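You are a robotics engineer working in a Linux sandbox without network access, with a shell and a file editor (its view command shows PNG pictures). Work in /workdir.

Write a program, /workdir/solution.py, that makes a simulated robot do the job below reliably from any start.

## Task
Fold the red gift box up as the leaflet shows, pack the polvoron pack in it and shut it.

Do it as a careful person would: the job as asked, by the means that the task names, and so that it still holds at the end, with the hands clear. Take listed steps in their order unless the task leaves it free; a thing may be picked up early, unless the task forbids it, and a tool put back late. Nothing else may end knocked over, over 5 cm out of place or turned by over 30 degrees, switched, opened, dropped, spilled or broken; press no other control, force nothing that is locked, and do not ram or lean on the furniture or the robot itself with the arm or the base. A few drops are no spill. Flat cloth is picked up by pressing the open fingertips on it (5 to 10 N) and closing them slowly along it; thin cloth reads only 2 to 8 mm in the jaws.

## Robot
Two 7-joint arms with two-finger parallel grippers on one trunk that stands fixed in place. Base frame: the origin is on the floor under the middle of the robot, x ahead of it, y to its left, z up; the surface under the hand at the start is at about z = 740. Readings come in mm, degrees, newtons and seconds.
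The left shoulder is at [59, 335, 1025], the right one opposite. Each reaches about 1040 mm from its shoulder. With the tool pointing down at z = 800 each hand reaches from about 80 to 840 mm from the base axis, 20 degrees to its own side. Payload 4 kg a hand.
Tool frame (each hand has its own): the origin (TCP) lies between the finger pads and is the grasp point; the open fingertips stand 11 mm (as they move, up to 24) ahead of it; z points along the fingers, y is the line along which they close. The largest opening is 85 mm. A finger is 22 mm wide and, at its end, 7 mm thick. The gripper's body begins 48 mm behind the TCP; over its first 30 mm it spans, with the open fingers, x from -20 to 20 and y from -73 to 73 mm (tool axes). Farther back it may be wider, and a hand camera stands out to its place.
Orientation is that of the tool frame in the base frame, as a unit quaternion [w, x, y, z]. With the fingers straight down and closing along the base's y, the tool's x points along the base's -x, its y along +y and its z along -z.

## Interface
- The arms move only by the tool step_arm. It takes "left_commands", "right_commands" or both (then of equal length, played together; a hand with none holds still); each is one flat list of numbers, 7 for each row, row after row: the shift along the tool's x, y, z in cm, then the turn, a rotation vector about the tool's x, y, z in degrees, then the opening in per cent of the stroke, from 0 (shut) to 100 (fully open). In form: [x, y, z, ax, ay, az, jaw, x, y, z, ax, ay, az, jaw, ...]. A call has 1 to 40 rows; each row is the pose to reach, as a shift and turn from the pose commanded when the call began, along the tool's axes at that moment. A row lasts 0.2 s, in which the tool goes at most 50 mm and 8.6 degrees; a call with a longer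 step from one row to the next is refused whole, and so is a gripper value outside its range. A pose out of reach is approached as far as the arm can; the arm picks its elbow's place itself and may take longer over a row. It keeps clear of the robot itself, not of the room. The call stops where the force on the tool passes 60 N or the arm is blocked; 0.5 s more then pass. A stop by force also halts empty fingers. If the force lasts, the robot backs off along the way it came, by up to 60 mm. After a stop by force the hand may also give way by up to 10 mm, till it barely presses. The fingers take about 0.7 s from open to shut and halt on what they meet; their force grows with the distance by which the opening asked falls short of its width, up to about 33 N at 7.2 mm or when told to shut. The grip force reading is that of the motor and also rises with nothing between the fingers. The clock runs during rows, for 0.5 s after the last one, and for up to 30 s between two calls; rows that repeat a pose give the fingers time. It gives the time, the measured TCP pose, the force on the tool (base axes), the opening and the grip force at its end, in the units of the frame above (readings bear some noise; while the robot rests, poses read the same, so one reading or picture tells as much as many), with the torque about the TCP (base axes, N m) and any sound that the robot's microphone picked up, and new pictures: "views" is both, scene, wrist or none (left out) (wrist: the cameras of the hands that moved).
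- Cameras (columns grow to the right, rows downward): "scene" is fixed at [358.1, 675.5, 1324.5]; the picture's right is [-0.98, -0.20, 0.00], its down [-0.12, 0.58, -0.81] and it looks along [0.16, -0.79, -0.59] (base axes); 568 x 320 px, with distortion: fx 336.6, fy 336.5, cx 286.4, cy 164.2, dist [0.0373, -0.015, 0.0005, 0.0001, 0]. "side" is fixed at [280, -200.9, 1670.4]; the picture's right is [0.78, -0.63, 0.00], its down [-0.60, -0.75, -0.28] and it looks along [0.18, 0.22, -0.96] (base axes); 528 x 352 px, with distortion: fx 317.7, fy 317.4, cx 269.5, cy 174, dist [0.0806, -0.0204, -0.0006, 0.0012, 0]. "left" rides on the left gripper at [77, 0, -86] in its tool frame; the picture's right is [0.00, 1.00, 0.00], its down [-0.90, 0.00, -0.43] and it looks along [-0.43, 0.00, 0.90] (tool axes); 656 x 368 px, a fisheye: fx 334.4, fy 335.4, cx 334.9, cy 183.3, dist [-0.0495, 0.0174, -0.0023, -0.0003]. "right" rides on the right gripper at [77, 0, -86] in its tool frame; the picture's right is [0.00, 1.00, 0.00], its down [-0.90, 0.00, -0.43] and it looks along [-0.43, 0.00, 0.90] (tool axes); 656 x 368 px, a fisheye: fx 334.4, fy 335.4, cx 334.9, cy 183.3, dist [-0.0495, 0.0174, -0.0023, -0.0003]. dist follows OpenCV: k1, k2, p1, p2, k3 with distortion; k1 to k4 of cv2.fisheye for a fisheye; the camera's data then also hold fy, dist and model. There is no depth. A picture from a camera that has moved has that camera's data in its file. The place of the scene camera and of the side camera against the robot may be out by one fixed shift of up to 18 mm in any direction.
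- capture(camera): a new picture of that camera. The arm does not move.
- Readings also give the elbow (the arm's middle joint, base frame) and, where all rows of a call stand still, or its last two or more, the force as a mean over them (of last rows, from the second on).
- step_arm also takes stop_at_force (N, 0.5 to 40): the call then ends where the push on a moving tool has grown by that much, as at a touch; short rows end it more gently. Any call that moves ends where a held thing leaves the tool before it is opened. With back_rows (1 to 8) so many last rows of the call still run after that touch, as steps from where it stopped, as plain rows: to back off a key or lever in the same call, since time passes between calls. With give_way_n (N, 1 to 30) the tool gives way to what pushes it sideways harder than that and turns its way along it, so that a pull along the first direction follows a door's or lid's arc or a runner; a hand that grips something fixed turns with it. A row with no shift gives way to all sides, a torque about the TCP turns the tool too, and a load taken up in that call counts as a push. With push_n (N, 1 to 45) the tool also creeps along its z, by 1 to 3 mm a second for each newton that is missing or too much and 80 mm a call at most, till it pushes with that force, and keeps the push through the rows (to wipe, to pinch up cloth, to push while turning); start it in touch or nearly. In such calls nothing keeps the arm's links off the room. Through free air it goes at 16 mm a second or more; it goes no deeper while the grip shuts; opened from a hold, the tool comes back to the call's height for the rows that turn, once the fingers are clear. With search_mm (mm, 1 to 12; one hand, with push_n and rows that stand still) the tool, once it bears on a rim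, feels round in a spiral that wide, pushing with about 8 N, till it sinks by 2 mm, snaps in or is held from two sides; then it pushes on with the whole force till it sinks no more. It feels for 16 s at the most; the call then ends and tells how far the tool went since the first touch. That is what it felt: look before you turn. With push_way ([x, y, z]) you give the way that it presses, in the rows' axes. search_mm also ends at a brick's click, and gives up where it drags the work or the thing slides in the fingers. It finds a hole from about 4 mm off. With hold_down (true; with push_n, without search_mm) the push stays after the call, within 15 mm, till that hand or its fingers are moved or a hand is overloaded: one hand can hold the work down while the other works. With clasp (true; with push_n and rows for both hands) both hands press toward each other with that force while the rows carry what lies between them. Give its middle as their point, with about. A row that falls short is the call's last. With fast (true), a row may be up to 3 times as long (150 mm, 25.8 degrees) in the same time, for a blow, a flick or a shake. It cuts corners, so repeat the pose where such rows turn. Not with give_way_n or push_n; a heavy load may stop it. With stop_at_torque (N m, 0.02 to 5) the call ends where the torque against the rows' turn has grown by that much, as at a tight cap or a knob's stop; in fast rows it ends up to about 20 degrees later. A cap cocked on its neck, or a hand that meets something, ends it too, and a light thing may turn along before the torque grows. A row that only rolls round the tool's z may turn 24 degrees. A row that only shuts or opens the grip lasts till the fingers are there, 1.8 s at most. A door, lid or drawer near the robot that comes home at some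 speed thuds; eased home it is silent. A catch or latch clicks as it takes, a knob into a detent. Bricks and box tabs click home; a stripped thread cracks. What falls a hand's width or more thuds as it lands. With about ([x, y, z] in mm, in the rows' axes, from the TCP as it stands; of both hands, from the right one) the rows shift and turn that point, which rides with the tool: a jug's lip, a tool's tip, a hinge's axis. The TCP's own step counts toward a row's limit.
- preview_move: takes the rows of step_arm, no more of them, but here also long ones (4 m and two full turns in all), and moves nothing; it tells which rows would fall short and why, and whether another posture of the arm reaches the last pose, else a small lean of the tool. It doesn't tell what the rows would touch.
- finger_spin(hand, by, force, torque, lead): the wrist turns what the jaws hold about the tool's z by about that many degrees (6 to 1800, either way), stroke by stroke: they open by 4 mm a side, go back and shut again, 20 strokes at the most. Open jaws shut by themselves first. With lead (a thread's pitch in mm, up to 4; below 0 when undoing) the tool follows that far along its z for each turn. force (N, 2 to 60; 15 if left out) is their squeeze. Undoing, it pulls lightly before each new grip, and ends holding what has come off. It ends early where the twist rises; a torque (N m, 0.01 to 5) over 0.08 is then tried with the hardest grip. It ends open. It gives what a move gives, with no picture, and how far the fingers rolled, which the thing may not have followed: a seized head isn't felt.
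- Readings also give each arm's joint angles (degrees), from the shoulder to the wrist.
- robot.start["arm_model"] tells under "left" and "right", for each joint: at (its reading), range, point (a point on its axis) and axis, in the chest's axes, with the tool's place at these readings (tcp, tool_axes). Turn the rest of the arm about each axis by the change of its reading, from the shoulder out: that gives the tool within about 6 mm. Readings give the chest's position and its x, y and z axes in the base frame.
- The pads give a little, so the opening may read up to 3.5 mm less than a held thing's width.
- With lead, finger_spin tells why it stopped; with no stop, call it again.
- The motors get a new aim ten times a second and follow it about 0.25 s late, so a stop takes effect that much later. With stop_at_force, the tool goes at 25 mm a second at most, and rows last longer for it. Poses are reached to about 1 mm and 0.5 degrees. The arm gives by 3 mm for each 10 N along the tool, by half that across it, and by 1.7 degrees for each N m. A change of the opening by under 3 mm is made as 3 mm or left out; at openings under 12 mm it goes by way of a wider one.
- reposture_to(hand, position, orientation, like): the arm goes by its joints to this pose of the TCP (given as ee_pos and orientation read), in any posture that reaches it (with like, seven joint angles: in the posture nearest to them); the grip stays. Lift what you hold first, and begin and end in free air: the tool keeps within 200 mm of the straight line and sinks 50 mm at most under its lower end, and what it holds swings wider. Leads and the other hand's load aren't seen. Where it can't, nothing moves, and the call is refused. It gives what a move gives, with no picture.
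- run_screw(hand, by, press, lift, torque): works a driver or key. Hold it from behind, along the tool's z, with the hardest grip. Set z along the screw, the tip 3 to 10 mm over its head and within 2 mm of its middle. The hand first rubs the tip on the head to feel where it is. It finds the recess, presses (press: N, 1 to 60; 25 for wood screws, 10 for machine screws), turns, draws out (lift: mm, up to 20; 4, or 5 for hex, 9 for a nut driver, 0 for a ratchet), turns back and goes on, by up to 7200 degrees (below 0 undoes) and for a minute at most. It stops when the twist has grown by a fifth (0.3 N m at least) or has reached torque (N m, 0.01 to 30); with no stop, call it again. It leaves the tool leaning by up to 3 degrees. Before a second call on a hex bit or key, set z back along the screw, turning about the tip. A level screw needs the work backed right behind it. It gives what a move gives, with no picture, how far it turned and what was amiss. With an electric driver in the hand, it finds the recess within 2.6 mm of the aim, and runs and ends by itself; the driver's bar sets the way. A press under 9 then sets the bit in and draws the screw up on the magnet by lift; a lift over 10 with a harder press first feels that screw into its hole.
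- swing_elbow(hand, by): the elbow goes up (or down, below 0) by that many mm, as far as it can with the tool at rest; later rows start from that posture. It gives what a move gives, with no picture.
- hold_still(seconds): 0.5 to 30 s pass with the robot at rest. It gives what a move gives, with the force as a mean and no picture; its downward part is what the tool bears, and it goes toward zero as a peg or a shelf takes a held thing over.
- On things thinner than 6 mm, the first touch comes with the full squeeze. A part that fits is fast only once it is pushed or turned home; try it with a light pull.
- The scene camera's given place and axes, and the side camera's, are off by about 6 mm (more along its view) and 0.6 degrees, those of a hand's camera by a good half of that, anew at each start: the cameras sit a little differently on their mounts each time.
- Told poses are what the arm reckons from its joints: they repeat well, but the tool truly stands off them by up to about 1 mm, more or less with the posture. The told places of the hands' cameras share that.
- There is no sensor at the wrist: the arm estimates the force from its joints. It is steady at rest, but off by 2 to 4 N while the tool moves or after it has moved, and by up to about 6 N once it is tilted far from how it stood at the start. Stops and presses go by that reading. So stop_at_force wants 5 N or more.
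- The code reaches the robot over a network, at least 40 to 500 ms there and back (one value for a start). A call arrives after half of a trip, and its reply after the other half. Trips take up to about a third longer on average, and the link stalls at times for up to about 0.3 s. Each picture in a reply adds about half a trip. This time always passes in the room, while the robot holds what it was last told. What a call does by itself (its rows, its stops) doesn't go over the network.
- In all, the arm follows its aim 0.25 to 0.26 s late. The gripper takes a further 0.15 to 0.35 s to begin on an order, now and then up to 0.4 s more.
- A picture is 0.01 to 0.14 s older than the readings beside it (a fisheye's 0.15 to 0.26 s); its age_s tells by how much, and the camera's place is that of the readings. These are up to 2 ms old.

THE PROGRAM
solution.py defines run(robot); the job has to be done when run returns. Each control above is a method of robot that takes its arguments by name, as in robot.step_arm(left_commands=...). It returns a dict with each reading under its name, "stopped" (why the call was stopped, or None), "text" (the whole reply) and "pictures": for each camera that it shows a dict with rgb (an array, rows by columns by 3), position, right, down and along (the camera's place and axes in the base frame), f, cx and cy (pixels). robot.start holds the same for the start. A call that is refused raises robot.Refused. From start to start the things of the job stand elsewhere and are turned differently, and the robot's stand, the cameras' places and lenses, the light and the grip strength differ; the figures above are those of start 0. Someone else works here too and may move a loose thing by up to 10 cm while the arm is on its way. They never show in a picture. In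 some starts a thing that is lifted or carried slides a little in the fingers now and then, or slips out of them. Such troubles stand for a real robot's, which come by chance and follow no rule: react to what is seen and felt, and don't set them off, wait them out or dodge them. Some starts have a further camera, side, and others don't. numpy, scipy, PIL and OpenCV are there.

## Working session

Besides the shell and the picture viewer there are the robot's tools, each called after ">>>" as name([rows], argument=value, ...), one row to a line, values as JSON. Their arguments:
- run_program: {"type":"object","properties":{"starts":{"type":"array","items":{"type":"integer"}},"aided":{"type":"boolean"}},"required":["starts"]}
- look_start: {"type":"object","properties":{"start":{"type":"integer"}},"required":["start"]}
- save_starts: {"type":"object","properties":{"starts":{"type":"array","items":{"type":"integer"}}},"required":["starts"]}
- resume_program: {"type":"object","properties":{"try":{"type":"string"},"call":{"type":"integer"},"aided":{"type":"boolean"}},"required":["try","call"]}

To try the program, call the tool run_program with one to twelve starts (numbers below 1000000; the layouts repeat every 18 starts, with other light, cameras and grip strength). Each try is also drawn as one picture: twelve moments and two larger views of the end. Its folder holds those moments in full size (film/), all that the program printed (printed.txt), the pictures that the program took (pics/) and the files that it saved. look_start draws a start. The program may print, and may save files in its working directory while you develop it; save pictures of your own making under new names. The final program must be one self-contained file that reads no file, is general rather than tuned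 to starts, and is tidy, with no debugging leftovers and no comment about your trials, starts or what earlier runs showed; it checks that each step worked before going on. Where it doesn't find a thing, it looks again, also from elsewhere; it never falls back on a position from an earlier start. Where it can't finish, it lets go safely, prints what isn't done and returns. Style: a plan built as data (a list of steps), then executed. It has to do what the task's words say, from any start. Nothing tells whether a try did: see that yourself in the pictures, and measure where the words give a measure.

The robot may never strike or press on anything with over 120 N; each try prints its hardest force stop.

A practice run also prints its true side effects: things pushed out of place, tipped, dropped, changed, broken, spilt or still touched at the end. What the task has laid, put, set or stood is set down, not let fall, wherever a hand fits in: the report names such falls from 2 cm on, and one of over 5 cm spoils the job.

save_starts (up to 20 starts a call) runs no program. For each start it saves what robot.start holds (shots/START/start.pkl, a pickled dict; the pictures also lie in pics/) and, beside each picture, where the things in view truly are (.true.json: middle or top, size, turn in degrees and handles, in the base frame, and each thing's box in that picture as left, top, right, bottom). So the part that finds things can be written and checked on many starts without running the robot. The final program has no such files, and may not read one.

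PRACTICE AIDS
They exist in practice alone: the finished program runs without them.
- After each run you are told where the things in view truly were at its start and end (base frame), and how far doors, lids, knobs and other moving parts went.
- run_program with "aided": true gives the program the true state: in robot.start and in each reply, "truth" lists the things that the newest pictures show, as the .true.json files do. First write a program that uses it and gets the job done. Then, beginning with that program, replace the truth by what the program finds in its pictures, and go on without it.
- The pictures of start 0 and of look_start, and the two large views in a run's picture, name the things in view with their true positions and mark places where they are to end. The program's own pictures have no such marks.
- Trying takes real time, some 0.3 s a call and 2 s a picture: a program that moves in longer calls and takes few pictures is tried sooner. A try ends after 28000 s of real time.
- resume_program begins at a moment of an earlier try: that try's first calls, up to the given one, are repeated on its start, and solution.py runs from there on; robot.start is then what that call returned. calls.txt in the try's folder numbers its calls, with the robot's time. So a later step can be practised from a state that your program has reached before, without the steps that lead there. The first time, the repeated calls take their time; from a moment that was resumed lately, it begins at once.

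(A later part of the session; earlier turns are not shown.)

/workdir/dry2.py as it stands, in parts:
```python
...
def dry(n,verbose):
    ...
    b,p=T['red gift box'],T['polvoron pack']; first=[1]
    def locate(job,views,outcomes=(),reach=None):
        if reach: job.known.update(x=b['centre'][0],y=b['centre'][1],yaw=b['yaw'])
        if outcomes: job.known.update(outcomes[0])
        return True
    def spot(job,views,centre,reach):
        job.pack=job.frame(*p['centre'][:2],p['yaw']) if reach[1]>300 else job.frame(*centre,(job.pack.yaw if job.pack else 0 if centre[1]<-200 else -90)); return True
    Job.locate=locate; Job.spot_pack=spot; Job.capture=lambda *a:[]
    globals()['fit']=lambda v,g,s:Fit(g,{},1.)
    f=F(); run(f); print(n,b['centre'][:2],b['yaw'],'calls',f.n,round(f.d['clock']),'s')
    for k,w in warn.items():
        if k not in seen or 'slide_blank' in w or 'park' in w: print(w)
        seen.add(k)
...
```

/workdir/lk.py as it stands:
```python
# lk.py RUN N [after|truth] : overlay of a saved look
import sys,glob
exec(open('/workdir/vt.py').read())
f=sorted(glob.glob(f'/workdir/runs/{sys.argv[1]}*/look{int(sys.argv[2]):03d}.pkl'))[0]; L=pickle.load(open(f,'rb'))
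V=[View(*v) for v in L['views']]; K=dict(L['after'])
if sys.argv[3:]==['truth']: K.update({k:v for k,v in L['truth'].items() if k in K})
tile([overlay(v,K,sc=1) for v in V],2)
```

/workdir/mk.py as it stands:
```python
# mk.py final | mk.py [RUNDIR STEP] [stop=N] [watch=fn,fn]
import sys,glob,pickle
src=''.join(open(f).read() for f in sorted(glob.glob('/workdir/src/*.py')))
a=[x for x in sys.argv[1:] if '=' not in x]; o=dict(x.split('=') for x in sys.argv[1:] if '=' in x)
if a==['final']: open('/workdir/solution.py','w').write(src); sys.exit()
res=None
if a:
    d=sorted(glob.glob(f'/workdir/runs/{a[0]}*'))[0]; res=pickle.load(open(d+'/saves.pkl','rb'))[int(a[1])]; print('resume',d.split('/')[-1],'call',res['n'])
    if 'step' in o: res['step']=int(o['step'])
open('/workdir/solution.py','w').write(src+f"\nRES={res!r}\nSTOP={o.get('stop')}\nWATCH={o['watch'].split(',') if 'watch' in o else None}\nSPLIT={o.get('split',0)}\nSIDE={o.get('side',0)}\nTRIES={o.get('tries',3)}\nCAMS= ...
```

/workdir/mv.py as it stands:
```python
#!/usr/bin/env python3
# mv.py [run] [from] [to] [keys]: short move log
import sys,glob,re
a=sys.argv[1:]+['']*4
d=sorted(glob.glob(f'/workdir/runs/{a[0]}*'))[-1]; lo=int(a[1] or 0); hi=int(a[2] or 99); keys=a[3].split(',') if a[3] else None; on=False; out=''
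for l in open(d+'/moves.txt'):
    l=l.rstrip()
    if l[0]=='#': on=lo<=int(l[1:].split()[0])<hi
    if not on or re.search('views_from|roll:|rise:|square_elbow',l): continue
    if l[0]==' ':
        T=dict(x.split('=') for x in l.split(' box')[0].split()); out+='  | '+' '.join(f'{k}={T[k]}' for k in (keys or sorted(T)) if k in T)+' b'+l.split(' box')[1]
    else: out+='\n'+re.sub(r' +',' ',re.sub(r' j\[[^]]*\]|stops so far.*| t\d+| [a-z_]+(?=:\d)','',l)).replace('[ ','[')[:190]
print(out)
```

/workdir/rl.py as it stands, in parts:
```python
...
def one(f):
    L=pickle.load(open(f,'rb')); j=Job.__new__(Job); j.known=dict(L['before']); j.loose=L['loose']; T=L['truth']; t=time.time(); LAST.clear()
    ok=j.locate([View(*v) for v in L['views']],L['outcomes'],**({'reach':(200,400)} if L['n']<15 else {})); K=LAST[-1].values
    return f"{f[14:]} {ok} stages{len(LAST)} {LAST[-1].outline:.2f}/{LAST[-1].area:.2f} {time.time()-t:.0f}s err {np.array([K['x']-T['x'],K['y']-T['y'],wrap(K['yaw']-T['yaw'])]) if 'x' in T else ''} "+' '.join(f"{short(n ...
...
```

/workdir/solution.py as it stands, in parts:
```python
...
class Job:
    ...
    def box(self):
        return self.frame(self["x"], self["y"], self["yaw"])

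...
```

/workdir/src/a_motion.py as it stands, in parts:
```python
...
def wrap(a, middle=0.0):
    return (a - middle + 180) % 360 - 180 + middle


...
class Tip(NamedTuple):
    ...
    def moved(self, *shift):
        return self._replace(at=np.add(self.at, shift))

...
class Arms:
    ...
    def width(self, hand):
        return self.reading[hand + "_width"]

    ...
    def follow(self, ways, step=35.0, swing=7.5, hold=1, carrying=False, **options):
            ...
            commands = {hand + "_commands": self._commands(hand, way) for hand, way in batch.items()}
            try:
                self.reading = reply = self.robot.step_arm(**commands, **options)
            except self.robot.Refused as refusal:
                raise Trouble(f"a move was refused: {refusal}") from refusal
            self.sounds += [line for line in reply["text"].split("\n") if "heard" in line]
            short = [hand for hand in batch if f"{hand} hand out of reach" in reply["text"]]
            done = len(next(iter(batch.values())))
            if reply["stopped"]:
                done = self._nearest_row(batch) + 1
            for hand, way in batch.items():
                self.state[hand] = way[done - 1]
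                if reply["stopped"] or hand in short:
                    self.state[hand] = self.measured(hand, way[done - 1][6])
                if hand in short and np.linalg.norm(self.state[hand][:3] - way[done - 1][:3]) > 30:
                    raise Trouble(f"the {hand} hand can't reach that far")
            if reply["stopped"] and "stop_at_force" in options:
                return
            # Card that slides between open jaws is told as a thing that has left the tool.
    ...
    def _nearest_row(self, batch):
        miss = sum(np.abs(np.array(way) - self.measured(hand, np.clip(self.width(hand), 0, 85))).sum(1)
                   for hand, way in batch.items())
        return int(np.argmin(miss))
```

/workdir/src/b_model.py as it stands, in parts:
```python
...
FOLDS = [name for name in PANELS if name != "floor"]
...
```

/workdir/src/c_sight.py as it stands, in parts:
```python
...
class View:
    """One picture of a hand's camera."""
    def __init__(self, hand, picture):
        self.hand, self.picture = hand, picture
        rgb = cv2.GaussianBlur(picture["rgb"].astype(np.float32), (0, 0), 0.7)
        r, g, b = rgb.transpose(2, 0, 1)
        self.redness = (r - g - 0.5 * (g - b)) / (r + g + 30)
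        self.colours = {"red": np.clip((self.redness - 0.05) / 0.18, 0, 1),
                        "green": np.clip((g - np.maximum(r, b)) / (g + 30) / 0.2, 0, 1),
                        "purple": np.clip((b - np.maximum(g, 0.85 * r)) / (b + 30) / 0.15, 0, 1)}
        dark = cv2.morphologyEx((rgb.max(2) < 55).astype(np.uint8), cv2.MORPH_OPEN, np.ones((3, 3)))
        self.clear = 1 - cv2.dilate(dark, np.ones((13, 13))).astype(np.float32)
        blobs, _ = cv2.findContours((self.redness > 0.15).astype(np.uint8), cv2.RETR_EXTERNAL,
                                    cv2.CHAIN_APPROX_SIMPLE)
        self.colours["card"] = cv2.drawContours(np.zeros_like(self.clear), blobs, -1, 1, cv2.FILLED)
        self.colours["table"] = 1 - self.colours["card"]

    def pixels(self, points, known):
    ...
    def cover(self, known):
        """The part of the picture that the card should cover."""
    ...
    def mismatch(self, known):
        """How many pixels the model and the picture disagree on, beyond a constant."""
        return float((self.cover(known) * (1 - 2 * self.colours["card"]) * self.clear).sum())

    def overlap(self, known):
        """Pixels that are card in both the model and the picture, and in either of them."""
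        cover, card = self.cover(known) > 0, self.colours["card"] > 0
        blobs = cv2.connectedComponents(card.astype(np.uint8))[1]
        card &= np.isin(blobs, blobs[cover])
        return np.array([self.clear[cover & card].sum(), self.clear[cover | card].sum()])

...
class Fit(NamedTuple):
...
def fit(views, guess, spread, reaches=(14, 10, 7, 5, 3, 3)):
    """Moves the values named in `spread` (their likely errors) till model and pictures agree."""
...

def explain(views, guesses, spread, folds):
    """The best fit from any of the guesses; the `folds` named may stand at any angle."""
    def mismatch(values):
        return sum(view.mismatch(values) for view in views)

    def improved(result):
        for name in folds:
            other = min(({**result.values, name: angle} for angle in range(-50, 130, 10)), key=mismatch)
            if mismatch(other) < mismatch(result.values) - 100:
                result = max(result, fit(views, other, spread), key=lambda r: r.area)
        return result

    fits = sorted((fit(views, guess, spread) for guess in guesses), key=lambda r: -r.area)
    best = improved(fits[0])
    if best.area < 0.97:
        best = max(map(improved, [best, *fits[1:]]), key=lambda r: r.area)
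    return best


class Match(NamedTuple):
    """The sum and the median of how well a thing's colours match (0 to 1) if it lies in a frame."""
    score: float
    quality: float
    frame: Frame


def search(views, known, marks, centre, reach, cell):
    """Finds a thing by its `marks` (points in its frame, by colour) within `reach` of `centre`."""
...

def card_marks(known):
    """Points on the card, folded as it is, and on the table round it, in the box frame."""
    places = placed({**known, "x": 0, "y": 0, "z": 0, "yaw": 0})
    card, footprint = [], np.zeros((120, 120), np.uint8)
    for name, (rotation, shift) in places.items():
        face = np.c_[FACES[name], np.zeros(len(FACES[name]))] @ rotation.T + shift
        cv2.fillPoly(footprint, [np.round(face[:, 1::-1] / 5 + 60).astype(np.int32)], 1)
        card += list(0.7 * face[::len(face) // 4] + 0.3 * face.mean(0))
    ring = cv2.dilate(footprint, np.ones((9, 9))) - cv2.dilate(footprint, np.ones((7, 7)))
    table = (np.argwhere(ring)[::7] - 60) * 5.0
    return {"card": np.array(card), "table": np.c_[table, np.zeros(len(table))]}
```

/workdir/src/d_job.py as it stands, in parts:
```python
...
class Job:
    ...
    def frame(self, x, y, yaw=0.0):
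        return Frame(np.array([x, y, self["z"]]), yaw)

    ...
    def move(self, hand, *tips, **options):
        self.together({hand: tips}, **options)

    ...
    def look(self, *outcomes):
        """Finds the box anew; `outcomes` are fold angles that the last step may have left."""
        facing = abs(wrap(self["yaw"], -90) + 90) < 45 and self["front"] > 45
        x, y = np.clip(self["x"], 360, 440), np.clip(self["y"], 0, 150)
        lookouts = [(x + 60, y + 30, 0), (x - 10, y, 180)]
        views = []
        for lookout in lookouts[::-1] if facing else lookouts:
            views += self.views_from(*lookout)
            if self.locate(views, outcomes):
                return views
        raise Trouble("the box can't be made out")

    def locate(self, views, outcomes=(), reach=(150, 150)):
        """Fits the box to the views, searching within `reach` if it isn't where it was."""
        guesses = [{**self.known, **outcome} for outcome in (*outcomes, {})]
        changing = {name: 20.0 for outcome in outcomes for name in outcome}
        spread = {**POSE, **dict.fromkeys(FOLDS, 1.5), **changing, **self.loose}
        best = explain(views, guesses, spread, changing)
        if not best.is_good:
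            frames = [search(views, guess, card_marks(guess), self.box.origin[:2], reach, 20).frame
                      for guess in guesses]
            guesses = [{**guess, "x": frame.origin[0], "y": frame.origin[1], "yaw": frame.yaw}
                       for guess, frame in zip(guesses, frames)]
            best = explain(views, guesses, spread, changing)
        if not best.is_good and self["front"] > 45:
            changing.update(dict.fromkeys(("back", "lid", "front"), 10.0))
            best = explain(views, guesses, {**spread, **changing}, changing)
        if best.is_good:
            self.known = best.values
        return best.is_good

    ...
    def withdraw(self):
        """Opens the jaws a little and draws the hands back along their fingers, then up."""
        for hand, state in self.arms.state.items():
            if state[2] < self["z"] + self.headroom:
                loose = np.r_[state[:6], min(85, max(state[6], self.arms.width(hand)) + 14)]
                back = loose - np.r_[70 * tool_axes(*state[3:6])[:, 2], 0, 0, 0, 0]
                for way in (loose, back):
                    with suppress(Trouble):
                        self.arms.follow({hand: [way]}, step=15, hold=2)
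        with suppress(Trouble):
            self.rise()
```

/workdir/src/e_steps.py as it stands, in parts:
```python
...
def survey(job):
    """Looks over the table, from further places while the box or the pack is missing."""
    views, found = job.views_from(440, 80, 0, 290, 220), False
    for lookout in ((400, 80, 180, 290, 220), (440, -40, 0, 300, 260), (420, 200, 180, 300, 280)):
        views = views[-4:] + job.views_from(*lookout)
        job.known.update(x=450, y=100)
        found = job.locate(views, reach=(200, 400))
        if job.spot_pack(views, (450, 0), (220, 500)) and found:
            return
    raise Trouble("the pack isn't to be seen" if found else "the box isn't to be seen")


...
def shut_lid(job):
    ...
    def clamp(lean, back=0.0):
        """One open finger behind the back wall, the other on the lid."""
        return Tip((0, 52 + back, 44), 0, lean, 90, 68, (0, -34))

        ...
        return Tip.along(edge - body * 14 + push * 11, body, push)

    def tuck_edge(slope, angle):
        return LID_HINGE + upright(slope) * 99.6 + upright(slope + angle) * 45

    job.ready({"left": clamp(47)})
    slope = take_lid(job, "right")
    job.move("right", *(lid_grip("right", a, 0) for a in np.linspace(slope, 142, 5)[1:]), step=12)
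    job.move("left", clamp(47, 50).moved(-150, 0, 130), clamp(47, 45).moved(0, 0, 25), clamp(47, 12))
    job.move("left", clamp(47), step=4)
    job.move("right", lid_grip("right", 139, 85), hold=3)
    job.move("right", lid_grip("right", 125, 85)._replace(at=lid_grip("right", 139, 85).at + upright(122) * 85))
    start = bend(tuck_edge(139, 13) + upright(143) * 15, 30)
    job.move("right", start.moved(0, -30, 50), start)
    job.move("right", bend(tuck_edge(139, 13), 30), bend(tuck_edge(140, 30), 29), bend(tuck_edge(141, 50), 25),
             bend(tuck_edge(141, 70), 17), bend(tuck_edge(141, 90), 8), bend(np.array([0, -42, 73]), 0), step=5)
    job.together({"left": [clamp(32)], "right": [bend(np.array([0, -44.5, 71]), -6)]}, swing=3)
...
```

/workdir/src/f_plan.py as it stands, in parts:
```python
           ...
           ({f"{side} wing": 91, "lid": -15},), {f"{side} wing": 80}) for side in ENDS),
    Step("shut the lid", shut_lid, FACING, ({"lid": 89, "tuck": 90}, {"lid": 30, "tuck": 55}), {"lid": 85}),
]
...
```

```bash
cd /workdir && python3 - <<'E'
import re
f='src/a_motion.py'; s=open(f).read()
s=s.replace('''            if reply["stopped"]:
                done = self._nearest_row(batch) + 1
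''','''            if reply["stopped"] or short:
                done = self._nearest_row(batch) + 1
''')
open(f,'w').write(s)
f='src/d_job.py'; s=open(f).read()
s=s.replace("self.arms.width(hand)) + 14)","self.arms.width(hand)) + 20)")
open(f,'w').write(s)
f='src/e_steps.py'; s=open(f).read()
s=s.replace('''job.move("left", clamp(47, 50).moved(-150, 0, 130), clamp(47, 45).moved(0, 0, 25), clamp(47, 12))''','''job.move("left", clamp(25, 25).moved(-110, 0, 110), clamp(38, 25).moved(0, 0, 40), clamp(47, 12))''')
open(f,'w').write(s)
E
grep -n "shut_lid" -A3 runs/044_start1/moves.txt | head -40; python3 dry2.py 1 2>&1 | tail -30
```

```text
163:434 t768 shut_lid:1117 R[-21.5 -14.6 104. ] F[-1 -2  2] w2.1 g15 j[ 80  42   4 118 108  42 -79]  
164-      li=50 LW=92 fr=90 LT=95 RW=92 LFE=89 LI=84 LO=90 ba=92 RT=92 LBE=90 RFE=89 box 413 125 -89 0
165:436 t771 shut_lid:1118 L[-149.8   73.5  204.5] F[-3 -3  0] w67.9 g0 j[ -2  56 -16  50   4 117  76]  left hand out of reach, approached as far as the arm can: row 7 (row 7: joint 6 at its end (1 is at the shoulder); short by 8.0 mm and 3.0 degrees)
166-      li=50 LW=92 fr=90 LT=95 RW=92 LFE=89 LI=84 LO=90 ba=92 RT=92 LBE=90 RFE=89 box 413 126 -89 0
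167-438 t772 withdraw:640 L[-149.8   73.7  204.7] F[-3 -1  0] w81.9 g0 j[ -2  56 -16  52   4 116  76]  
168-439 t773 withdraw:640 L[-150.2   79.4  210.4] F[-3  0  1] w81.9 g0 j[ -2  56 -14  50   3 118  77]  left hand out of reach, approached as far as the arm can: row 1 (row 1: joint 6 at its end (1 is at the shoulder); short by 6.0 mm and 1.0 degrees)
Traceback (most recent call last):
  File "/workdir/dry2.py", line 47, in <module>
    for n in (sys.argv[1:] or range(18)): dry(n,1)
                                          ~~~^^^^^
  File "/workdir/dry2.py", line 42, in dry
    f=F(); run(f); print(n,b['centre'][:2],b['yaw'],'calls',f.n,round(f.d['clock']),'s')
           ~~~^^^
  File "/workdir/src/f_plan.py", line 84, in run
    if not carry_out(job, step):
           ~~~~~~~~~^^^^^^^^^^^
  File "/workdir/src/f_plan.py", line 62, in carry_out
    step.act(job)
    ~~~~~~~~^^^^^
  File "/workdir/src/e_steps.py", line 47, in calibrate
    if result.outline < 0.85:
       ^^^^^^^^^^^^^^^^^^^^^
TypeError: '<' not supported between instances of 'dict' and 'float'
```

```bash
cd /workdir && sed -i 's/Fit(g,{},1.)/Fit(g,1.,1.)/' dry2.py && python3 dry2.py 1 2>&1 | tail -30; sed -n 150,166p runs/044_start1/moves.txt | cut -c1-220
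```

```text
The box is folded, packed and shut.
1 [486.0, 151.0] 4.0 calls 310 612 s
   ['fold_ears:345'] right D 263 j6 46 W [ 297. -227. 1004.]
419 t742 rise:546 L[-196.7   41.3  228.2] F[-4 -1  3] w0.0 g17 j[-70  64 -89  95  20  74 157] R[  0.2  79.8 228.2] F[-2  0  0] w39.9 g0 j[ 21  53 -48  48  20  84  36]  
420 t745 views_from:582 L[-150.2   -5.8  259.5] F[-1  2  1] w0.0 g17 j[-50  27 -84 102  28  77 132] R[149.3 -14.2 260. ] F[-1 -1  0] w0.0 g15 j[ 11  29 -49  82  22  78  29]  
421 t748 roll:553 R[148.8 -14.6 259.8] F[-1 -1  1] w0.0 g16 j[  2  44 -81  82  44  90 100]  
422 t749 views_from:585 L[-150.    -5.9  259.5] F[-1  2  1] w0.0 g16 j[-50  29 -86 102  30  78 138] R[149.  -15.1 260. ] F[ 0 -1  1] w0.0 g16 j[  2  44 -81  82  44  90 100]  
#18 shut the lid
426 t753 roll:553 L[-150.6   -5.2  260.3] F[-1 -1  2] w0.0 g17 j[-18   9 -31 102   5  70  74]  
427 t755 roll:553 R[148.5 -16.  260.1] F[ 1 -1  0] w0.0 g15 j[ 35  22 -10  83   4  75  47]  
428 t758 square_elbow:561 R[149.2 -15.9 260.1] F[ 0 -2  0] w0.0 g16 j[ 12  29 -48  82  22  79  31]  
429 t760 approach:572 R[ -1.5  31.1 232.4] F[ 1 -1  0] w54.9 g0 j[ 21  42 -47  70  22  67  29]  
430 t762 take_lid:1071 R[-22.3  64.7 134. ] F[ 0 -1  4] w54.9 g1 j[ 22  58 -46  59  22  70  35]  
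      li=-18 LW=92 RW=92 ba=91 LT=95 LBE=90 LI=84 RT=92 LO=90 RBE=90 fr=90 LFE=89 box 413 127 -88 0
432 t764 take_lid:1072 R[-22.2  65.4 133.9] F[ 0 -2  2] w2.1 g15 j[ 22  58 -46  58  21  70  35]  
      li=-12 LW=92 RW=92 ba=91 LT=95 LBE=90 RT=92 LI=84 LO=90 RBE=90 fr=90 RI=87 box 413 127 -88 0
434 t768 shut_lid:1117 R[-21.5 -14.6 104. ] F[-1 -2  2] w2.1 g15 j[ 80  42   4 118 108  42 -79]  
      li=50 LW=92 fr=90 LT=95 RW=92 LFE=89 LI=84 LO=90 ba=92 RT=92 LBE=90 RFE=89 box 413 125 -89 0
436 t771 shut_lid:1118 L[-149.8   73.5  204.5] F[-3 -3  0] w67.9 g0 j[ -2  56 -16  50   4 117  76]  left hand out of reach, approached as far as the arm can: row 7 (row 7: joint 6 at its end (1 is at the shoulder); short
      li=50 LW=92 fr=90 LT=95 RW=92 LFE=89 LI=84 LO=90 ba=92 RT=92 LBE=90 RFE=89 box 413 126 -89 0
```

```bash
cd /workdir && python3 mk.py 044_start1 18 watch=shut_lid,take_lid tries=1 side=1
```

```text
resume 044_start1 call 425
```

>>> resume_program(try="044_start1", call=425, aided=true)

```text
start 1: the program ran to its end; ended at 812 s after 45 calls; force stops 0; side effects: none; picture: runs/045_start1/film.png
truly, at the start (base frame, mm): red gift box middle [486.0, 151.0, 741.0], turned 4.0 degrees; polvoron pack middle [469.0, -187.0, 753.0], turned -91.0 degrees; red gift box inside top [486.0, 155.0, 742.0], turned 4.0 degrees; red gift box back wall middle [481.0, 228.0, 741.0], turned to -0.0 degrees (shut 90.0, open 0.0); red gift box lid middle [476.0, 304.0, 741.0], turned to -0.0 degrees (shut 90.0, open 0.0); red gift box right lid wing middle [578.0, 312.0, 741.0], turned to 0.0 degrees (shut 90.0, open 0.0); red gift box left lid wing middle [375.0, 299.0, 741.0], turned to 0.0 degrees (shut 90.0, open 0.0); red gift box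 right back ear middle [591.0, 233.0, 741.0], turned to 0.0 degrees (shut 90.0, open 0.0); red gift box left back ear middle [371.0, 219.0, 741.0], turned to 0.0 degrees (shut 90.0, open 0.0); red gift box tuck flap middle [472.0, 376.0, 741.0], turned to -0.0 degrees (shut 90.0, open 0.0); red gift box right outer wall middle [603.0, 158.0, 741.0], turned to -0.0 degrees (shut 90.0, open 0.0); red gift box left outer wall middle [369.0, 144.0, 741.0], turned to -0.0 degrees (shut 90.0, open 0.0); red gift box right wall top middle [631.0, 160.0, 741.0], turned to -0.0 degrees (shut 90.0, open 0.0); red gift box left wall top middle [341.0, 142.0, 741.0], turned to -0.0 degrees (shut 90.0, open 0.0); red gift box front wall middle [491.0, 74.0, 741.0], turned to 0.0 degrees (shut 90.0, open 0.0); red gift box right inner wall middle [659.0, 162.0, 741.0], turned to -0.0 degrees (shut 90.0, open 0.0)
truly, at the end (base frame, mm): red gift box middle [412.0, 128.0, 741.0], turned -88.0 degrees; red gift box left wall top middle [409.0, 217.0, 793.0], turned to 94.7 degrees (shut 90.0, open 0.0); red gift box right wall top middle [416.0, 40.0, 793.0], turned to 92.1 degrees (shut 90.0, open 0.0); red gift box left lid wing middle [408.0, 210.0, 773.0], turned to 91.5 degrees (shut 90.0, open 0.0); red gift box right lid wing middle [414.0, 46.0, 773.0], turned to 91.7 degrees (shut 90.0, open 0.0); red gift box left outer wall middle [409.0, 219.0, 767.0], turned to 89.5 degrees (shut 90.0, open 0.0); red gift box left inner wall middle [409.0, 214.0, 767.0], turned to 84.5 degrees (shut 90.0, open 0.0); red gift box right outer wall middle [416.0, 37.0, 767.0], turned to 89.5 degrees (shut 90.0, open 0.0); red gift box right inner wall middle [416.0, 43.0, 767.0], turned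 to 87.1 degrees (shut 90.0, open 0.0); red gift box lid middle [412.0, 128.0, 792.0], turned to 89.5 degrees (shut 90.0, open 0.0); red gift box tuck flap middle [363.0, 126.0, 769.0], turned to 90.1 degrees (shut 90.0, open 0.0); red gift box front wall middle [361.0, 126.0, 767.0], turned to 89.2 degrees (shut 90.0, open 0.0); red gift box back wall middle [463.0, 130.0, 767.0], turned to 91.2 degrees (shut 90.0, open 0.0)
truly, parts that move: red gift box back wall turns from 90 (shut) to 0 (open) degrees: -0 at the start, -0 to 92.2 on the way, 91.2 at the end; red gift box lid turns from 90 (shut) to 0 (open) degrees: -0 at the start, -29.2 to 89.5 on the way, 89.5 at the end; red gift box right lid wing turns from 90 (shut) to 0 (open) degrees: 0 at the start, 0 to 172 on the way, 91.7 at the end; red gift box left lid wing turns from 90 (shut) to 0 (open) degrees: 0 at the start, 0 to 172 on the way, 91.5 at the end; red gift box right back ear turns from 90 (shut) to 0 (open) degrees: 0 at the start, 0 to 89.9 on the way, 89.5 at the end; red gift box left back ear turns from 90 (shut) to 0 (open) degrees: 0 at the start, 0 to 90.1 on the way, 89.5 at the end; red gift box tuck flap turns from 90 (shut) to 0 (open) degrees: -0 at the start, -4.2 to 108.6 on the way, 90.1 at the end; red gift box right outer wall turns from 90 (shut) to 0 (open) degrees: -0 at the start, -0 to 90.4 on the way, 89.5 at the end
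#18 shut the lid n425 t0
  ! 442 t777 shut_lid:1143 R[-21.9 -37.4 146.8] F[-1 -2 -1] w85.0 g0 j[ 76  32   3 113  85  30 -51] stopped in row 2 (left hand): the held thing left the tool; the commanded pose is now the  
  look n470 ok=True sh0.91/0.98 box 412,128,-87 err [ 0.4 -0.3  0.6] li=81(90) tu=93
NOT DONE shut the lid
```

View /workdir/runs/045_start1/film.png

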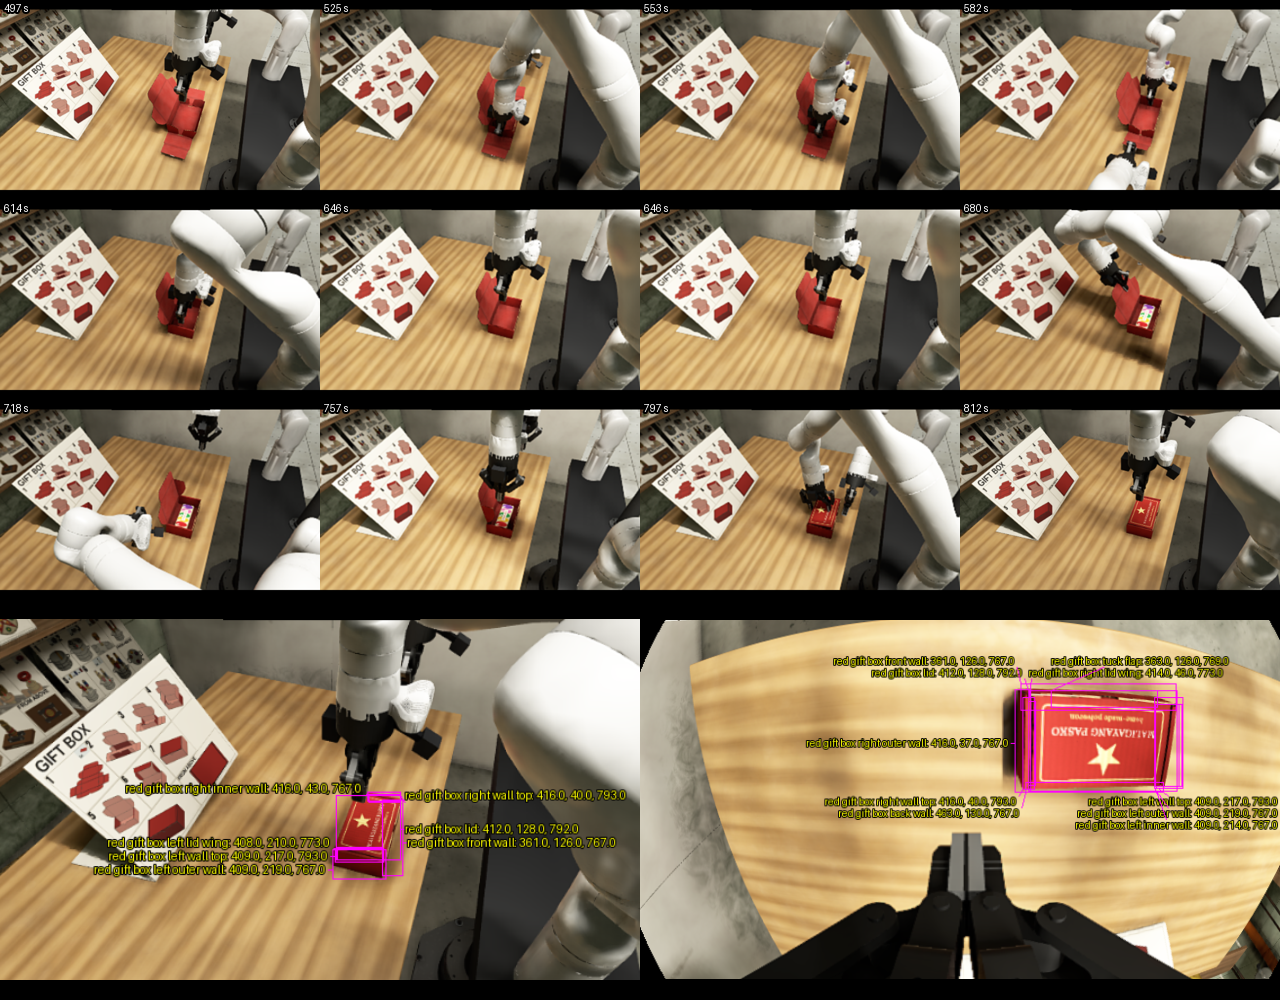

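```bash
cd /workdir && ./mv.py 045 18 19 li,tu,RW,LW,fr,ba; python3 lk.py 045_start1 470
```

```text
#18 shut the lid
429:602 R[-2. 30.9 232.2] F[1 -2 0] w54.9 g0
430:1093 R[-22.3 64.7 134.1] F[1 -1 3] w54.9 g0  | li=-18 RW=92 LW=92 fr=90 ba=91 b 413 127 -88 0
432:1094 R[-22.1 64.9 133.8] F[0 -1 1] w2.1 g15  | li=-11 RW=92 LW=92 fr=90 ba=91 b 412 127 -88 0
434:1139 R[-22.3 -14.4 103.9] F[0 -1 1] w2.1 g15  | li=50 RW=92 LW=92 fr=90 ba=92 b 413 126 -89 0
436:1140 L[0.3 40.5 68.5] F[-4 -2 0] w67.9 g0  | li=50 RW=92 LW=92 fr=90 ba=92 b 413 126 -89 0
438:1141 L[-0.1 28.8 69. ] F[-5 0 1] w67.9 g0  | li=50 RW=92 LW=92 fr=90 ba=92 b 413 126 -89 0
440:1142 R[-22.1 -15.7 109.7] F[3 -10 7] w85.0 g0  | li=52 tu=-4 RW=92 LW=92 fr=90 ba=89 b 416 129 -89 1
442:1143 R[-21.9 -37.4 146.8] F[-1 -2 -1] w85.0 g0 stopped in row 2 (left hand): the held thing left the tool; the commanded pose is now the measured one  | li=47 tu=-2 RW=92 LW=92 fr=90 ba=92 b 415 128 -90 0
444:1143 R[-21.7 -55.9 178.7] F[-2 0 -1] w85.0 g0  | li=47 tu=-2 RW=92 LW=92 fr=90 ba=92 b 415 128 -90 0
446:1145 R[-8.3 -91.5 143.7] F[1 -2 -1] w0.0 g17  | li=47 tu=-2 RW=92 LW=92 fr=90 ba=92 b 414 128 -90 0
448:1146 R[-8.2 -54.1 61. ] F[0 -5 1] w0.0 g11  | li=46 tu=103 RW=92 LW=92 fr=90 ba=92 b 417 128 -88 0
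450:1148 L[-0. 23.4 63. ] F[-3 0 3] w67.9 g0 R[-8.3 -54.6 58.2] F[0 -3 -1] w0.0 g17  | li=62 tu=108 RW=92 LW=92 fr=90 ba=92 b 414 128 -88 0
452:1149 L[0. 22.2 60.6] F[-3 1 2] w68.2 g0  | li=68 tu=107 RW=92 LW=92 fr=90 ba=92 b 415 128 -88 0
454:1150 R[-8.3 -79.4 62.7] F[0 0 -1] w0.0 g17  | li=69 tu=103 RW=92 LW=92 fr=89 ba=92 b 414 128 -88 0
456:1151 L[0.3 18.8 52.3] F[-1 1 0] w67.9 g0  | li=83 tu=96 RW=92 LW=92 fr=89 ba=92 b 412 128 -88 0
458:1153 R[10.8 -32. 79.7] F[4 -4 2] w0.0 g17  | li=83 tu=96 RW=92 LW=92 fr=89 ba=91 b 412 128 -88 0
460:1154 R[10.4 -31.8 55.4] F[5 -4 3] w0.0 g17  | li=90 tu=90 RW=92 LW=92 fr=89 ba=91 b 412 128 -88 0
462:1155 L[-50.8 51.6 158.8] F[-1 1 1] w67.9 g0 R[39.5 -31.7 120.3] F[1 -1 0] w0.0 g16  | li=90 tu=90 RW=92 LW=92 fr=89 ba=91 b 412 128 -88 0
```

View /workdir/v/a.png

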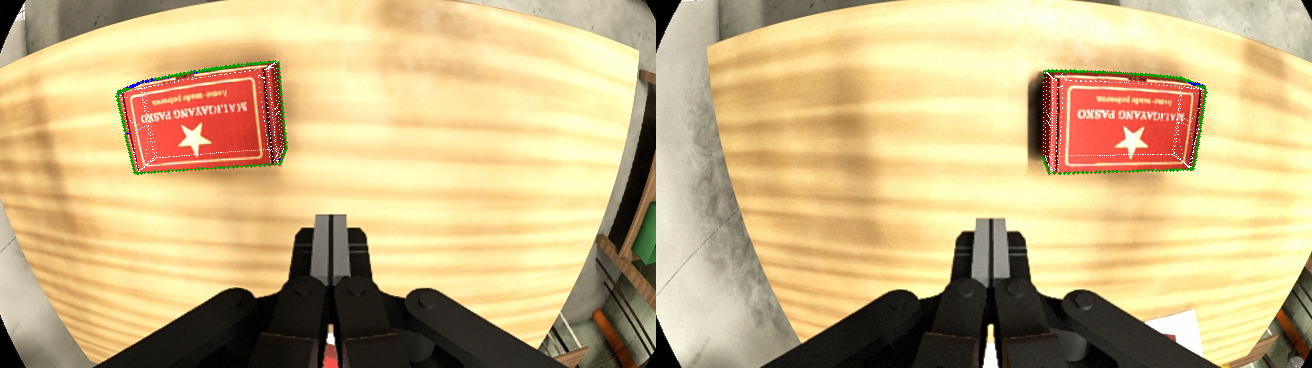

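```bash
cd /workdir
cat > t5.py <<'E'
import glob,pickle,sys,time
for f in sorted(glob.glob('/workdir/src/*.py')): exec(open(f).read())
np.set_printoptions(suppress=True,precision=1,linewidth=200)
for a in sys.argv[1:]:
    r,n=a.split(':'); L=pickle.load(open(f'/workdir/runs/{r}/look{n}.pkl','rb')); T=L['truth']; K=L['before']; views=[View(*v) for v in L['views']]
    print(a,len(views),'before',[round(K[k]) for k in('x','y','yaw')],'true',[round(T[k]) for k in('x','y','yaw','tilt')],{n:(round(K[n]),round(T[n])) for n in FOLDS if n in T and abs(T[n]-K[n])>8},L['outcomes'])
    for o in (*L['outcomes'],{}):
        g={**K,**o}; t=time.time(); m=search(views,g,card_marks(g),np.array([K['x'],K['y']]),(150,150),20)
        t1=time.time(); mm=sum(v.mismatch({**g,'x':m.frame.origin[0],'y':m.frame.origin[1],'yaw':m.frame.yaw}) for v in views); t2=time.time()
        print('  ',round(m.score,2),m.frame,round(mm),'true',round(sum(v.mismatch({**g,'x':T['x'],'y':T['y'],'yaw':T['yaw']}) for v in views)),f'{t1-t:.1f}s {t2-t1:.3f}s')
E
OMP_NUM_THREADS=1 python3 t5.py 036_start5:278 036_start5:283 036_start1:318 036_start1:323
```

```text
036_start5:278 2 before [405, 129, -90] true [324, 106, -72, 60] {'right outer': (0, 51), 'right top': (0, 27), 'right inner': (17, 73), 'right back ear': (87, 78)} ({'right outer': 90, 'right top': 90, 'right inner': 90, 'right front ear': 89, 'right back ear': 89}, {'right outer': 50, 'right top': 50, 'right inner': 60})
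   1.57 Frame(origin=array([389.6, 143.9, 740. ]), yaw=-159.76000000000002) -25031 true -30944 0.8s 0.006s
   1.56 Frame(origin=array([394.7, 116.4, 740. ]), yaw=-116.44000000000001) -4924 true -30018 0.8s 0.006s
   1.53 Frame(origin=array([433.1, 104.7, 740. ]), yaw=50.599999999999994) -20874 true -25690 0.9s 0.006s
036_start5:283 4 before [405, 129, -90] true [324, 106, -72, 60] {'right outer': (0, 51), 'right top': (0, 27), 'right inner': (17, 73), 'right back ear': (87, 78)} ({'right outer': 90, 'right top': 90, 'right inner': 90, 'right front ear': 89, 'right back ear': 89}, {'right outer': 50, 'right top': 50, 'right inner': 60})
   1.57 Frame(origin=array([388.3, 125.1, 740. ]), yaw=-121.88000000000001) -35590 true -49288 1.6s 0.010s
   1.58 Frame(origin=array([397.8, 123.1, 740. ]), yaw=-117.4) -32092 true -49215 1.6s 0.011s
   1.57 Frame(origin=array([398.2, 123.5, 740. ]), yaw=-117.16) -24544 true -41131 1.7s 0.011s
036_start1:318 2 before [407, 142, -89] true [412, 14, -85, 0] {'left inner': (17, 6), 'right top': (35, 12), 'right inner': (37, 74)} ({'right outer': 90, 'right top': 90, 'right inner': 90, 'right front ear': 89, 'right back ear': 89}, {'right outer': 50, 'right top': 50, 'right inner': 60})
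   1.63 Frame(origin=array([491.8,  12.4, 740. ]), yaw=43.32000000000002) -36222 true -62324 0.8s 0.005s
   1.66 Frame(origin=array([497.4,   1. , 740. ]), yaw=37.879999999999995) -39993 true -64106 0.7s 0.005s
   1.65 Frame(origin=array([495.4,   8.4, 740. ]), yaw=40.67999999999998) -39913 true -63899 0.7s 0.005s
036_start1:323 4 before [407, 142, -89] true [412, 14, -85, 0] {'left top': (-1, 7), 'left inner': (17, 6), 'right top': (35, 12), 'right inner': (37, 74)} ({'right outer': 90, 'right top': 90, 'right inner': 90, 'right front ear': 89, 'right back ear': 89}, {'right outer': 50, 'right top': 50, 'right inner': 60})
   1.59 Frame(origin=array([487.1,   3.1, 740. ]), yaw=37.879999999999995) -75682 true -124684 1.2s 0.007s
   1.55 Frame(origin=array([488.4,   4.6, 740. ]), yaw=38.16) -79155 true -127753 1.0s 0.008s
   1.55 Frame(origin=array([473. , -15.8, 740. ]), yaw=30.80000000000001) -77027 true -127236 0.9s 0.007s
```

```bash
cd /workdir && python3 - <<'E'
f='src/c_sight.py'; s=open(f).read()
a=s.index('def explain('); b=s.index('class Match(')
s=s[:a]+'''def mismatch(views, values):
    return sum(view.mismatch(values) for view in views)


def explain(views, guesses, spread, folds):
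    """The best fit from any of the guesses; the `folds` named may stand at any angle."""
    cost = partial(mismatch, views)

    def improved(result):
        for name in folds:
            other = min(({**result.values, name: angle} for angle in range(-50, 130, 10)), key=cost)
            if cost(other) < cost(result.values) - 100:
                result = max(result, fit(views, other, spread), key=lambda r: r.area)
        return result

    fits = sorted((fit(views, guess, spread) for guess in guesses), key=lambda r: -r.area)
    best = improved(fits[0])
    if best.area < 0.97:
        best = max(map(improved, [best, *fits[1:]]), key=lambda r: r.area)
    return best


def relocated(views, guess, reach):
    """The guess, shifted by up to `reach` and turned to where it covers the card best."""
    cost = partial(mismatch, views)

    def settled(values):
        for step in (30, 15, 6):
            before = None
            while values is not before:
                before = values
                values = min([values] + [{**values, name: values[name] + sign * size} for sign in (-1, 1)
                                         for name, size in (("x", step), ("y", step), ("yaw", step / 3))], key=cost)
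        return values

    xs, ys = (guess[name] + np.arange(-far, far + 1, 75) for name, far in zip("xy", reach))
    rough = [min(({**guess, "x": x, "y": y, "yaw": wrap(guess["yaw"] + swing)} for x in xs for y in ys), key=cost)
             for swing in range(0, 360, 30)]
    return min(map(settled, [guess, *sorted(rough, key=cost)[:5]]), key=cost)


'''+s[b:]
s=s[:s.index('def card_marks(')]
s=s.replace('''        self.colours["card"] = cv2.drawContours(np.zeros_like(self.clear), blobs, -1, 1, cv2.FILLED)
        self.colours["table"] = 1 - self.colours["card"]
''','''        self.card = cv2.drawContours(np.zeros_like(self.clear), blobs, -1, 1, cv2.FILLED)
        self.penalty = (1 - 2 * self.card) * self.clear
''')
s=s.replace('''float((self.cover(known) * (1 - 2 * self.colours["card"]) * self.clear).sum())''','''float(np.vdot(self.cover(known), self.penalty))''')
s=s.replace('self.colours["card"] > 0','self.card > 0')
open(f,'w').write(s)
f='src/d_job.py'; s=open(f).read()
a=s.index('            frames = [search(views, guess, card_marks'); b=s.index('            best = explain(views, guesses, spread, changing)\n        if not best.is_good and')
s=s[:a]+'            guesses = [relocated(views, guess, reach) for guess in guesses]\n'+s[b:]
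s=s.replace('''        facing = abs(wrap(self["yaw"], -90) + 90) < 45 and self["front"] > 45
''','''        facing = abs(wrap(self["yaw"], -90) + 90) < 45 and self["front"] > 45
        shutting = any(outcome.get("lid", 0) > 45 for outcome in outcomes)   # best seen from behind
''').replace("if facing else lookouts","if facing and not shutting else lookouts")
open(f,'w').write(s)
f='src/e_steps.py'; s=open(f).read()
s=s.replace("reach=(200, 400)","reach=(150, 375)")
open(f,'w').write(s)
f='rl.py'; s=open(f).read()
s=s.replace("(200,400)","(150,375)")
open(f,'w').write(s)
E
ls runs/03[5-9]*/look00*.pkl runs/03[5-9]*/look01*.pkl; OMP_NUM_THREADS=1 python3 rl.py 036_start5:278 036_start1:318 036_start1:323 '03[56]*:00?' '03[56]*:01?'
```

```text
runs/035_start1/look011.pkl
runs/035_start1/look016.pkl
runs/035_start14/look011.pkl
runs/035_start14/look016.pkl
runs/035_start5/look011.pkl
runs/036_start1/look011.pkl
runs/036_start14/look011.pkl
runs/036_start5/look011.pkl
036_start5/look278.pkl False stages3 0.22/0.75 19s err [ 99.7  68.3 178.8] fr=3(81) RO=120(51) RT=98(27) RI=-50(73) RFE=120(80) RBE=120(78)
036_start1/look318.pkl False stages3 0.81/0.91 16s err [ 0.5 -0.3  0.1] LI=17(6) RT=43(12) RI=44(74)
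036_start1/look323.pkl False stages3 0.79/0.92 33s err [ 0.5 -0.5  0.2] LT=-1(7) LI=17(6) RT=45(12) RI=42(74)
035_start1/look011.pkl True stages2 1.00/0.99 6s err [-0.1  0.  -0.3] 
035_start1/look016.pkl True stages2 1.00/0.99 8s err [-0.   0.  -0.3] 
035_start14/look011.pkl True stages2 1.00/0.99 8s err [2.6 1.  0. ] 
035_start14/look016.pkl True stages2 1.00/0.99 8s err [2.5 1.1 0.1] 
035_start5/look011.pkl True stages2 0.99/0.99 7s err [0.3 1.1 0.2] 
036_start1/look011.pkl True stages2 1.00/0.99 8s err [-0.2  0.1 -0.3] 
036_start14/look011.pkl True stages2 1.00/0.99 8s err [2.6 1.2 0. ] 
036_start5/look011.pkl True stages2 0.99/0.99 8s err [0.5 1.1 0.2] ls: cannot access 'runs/03[5-9]*/look00*.pkl': No such file or directory
```

```bash
cd /workdir && python3 lk.py 036_start1 318 truth; cat lk.py
```

```text
# lk.py RUN N [after|truth] : overlay of a saved look
import sys,glob
exec(open('/workdir/vt.py').read())
f=sorted(glob.glob(f'/workdir/runs/{sys.argv[1]}*/look{int(sys.argv[2]):03d}.pkl'))[0]; L=pickle.load(open(f,'rb'))
V=[View(*v) for v in L['views']]; K=dict(L['after'])
if sys.argv[3:]==['truth']: K.update({k:v for k,v in L['truth'].items() if k in K})
tile([overlay(v,K,sc=1) for v in V],2)
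```

View /workdir/v/a.png

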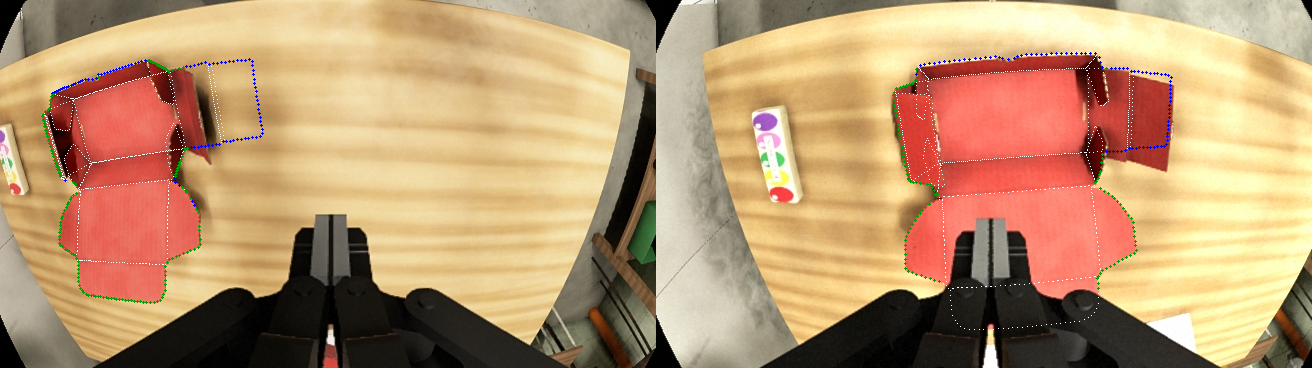

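```bash
cd /workdir && python3 - <<'E'
f='src/d_job.py'; s=open(f).read()
s=s.replace('''        if not best.is_good and self["front"] > 45:
            changing.update(dict.fromkeys(("back", "lid", "front"), 10.0))
            best = explain(views, guesses, {**spread, **changing}, changing)
''','''        if not best.is_good and not self.loose:
            best = explain(views, guesses, {**spread, **dict.fromkeys(FOLDS, 10.0), **changing}, FOLDS)
''')
open(f,'w').write(s)
f='src/f_plan.py'; s=open(f).read()
s=s.replace('''({"lid": 89, "tuck": 90}, {"lid": 30, "tuck": 55})''','''({"lid": 89, "tuck": 90}, {"lid": 30, "tuck": 55}, {"lid": 24, "tuck": 3})''')
open(f,'w').write(s)
E
OMP_NUM_THREADS=1 python3 rl.py 036_start5:278 036_start1:318 036_start1:323 044_start1:449; python3 mk.py
```

```text
036_start5/look278.pkl False stages3 0.34/0.84 23s err [100.9  68.7 179.2] fr=1(81) LO=-8(1) LT=118(2) LI=-6(15) LFE=-31(75) LBE=-0(77) LW=8(1) RO=120(51) RT=80(27) RI=90(73) RFE=120(80) RBE=120(78)
036_start1/look318.pkl True stages3 0.97/0.98 16s err [-0.1 -0.8  0.3] LI=18(6) RT=44(12) RI=37(74) RFE=90(81)
036_start1/look323.pkl True stages3 0.96/0.98 32s err [ 0.4 -0.5  0.2] LT=0(7) LI=18(6) RT=46(12) RI=37(74)
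044_start1/look449.pkl True stages1 0.89/0.98 3s err [ 0.3 -0.2  0.5] 
```

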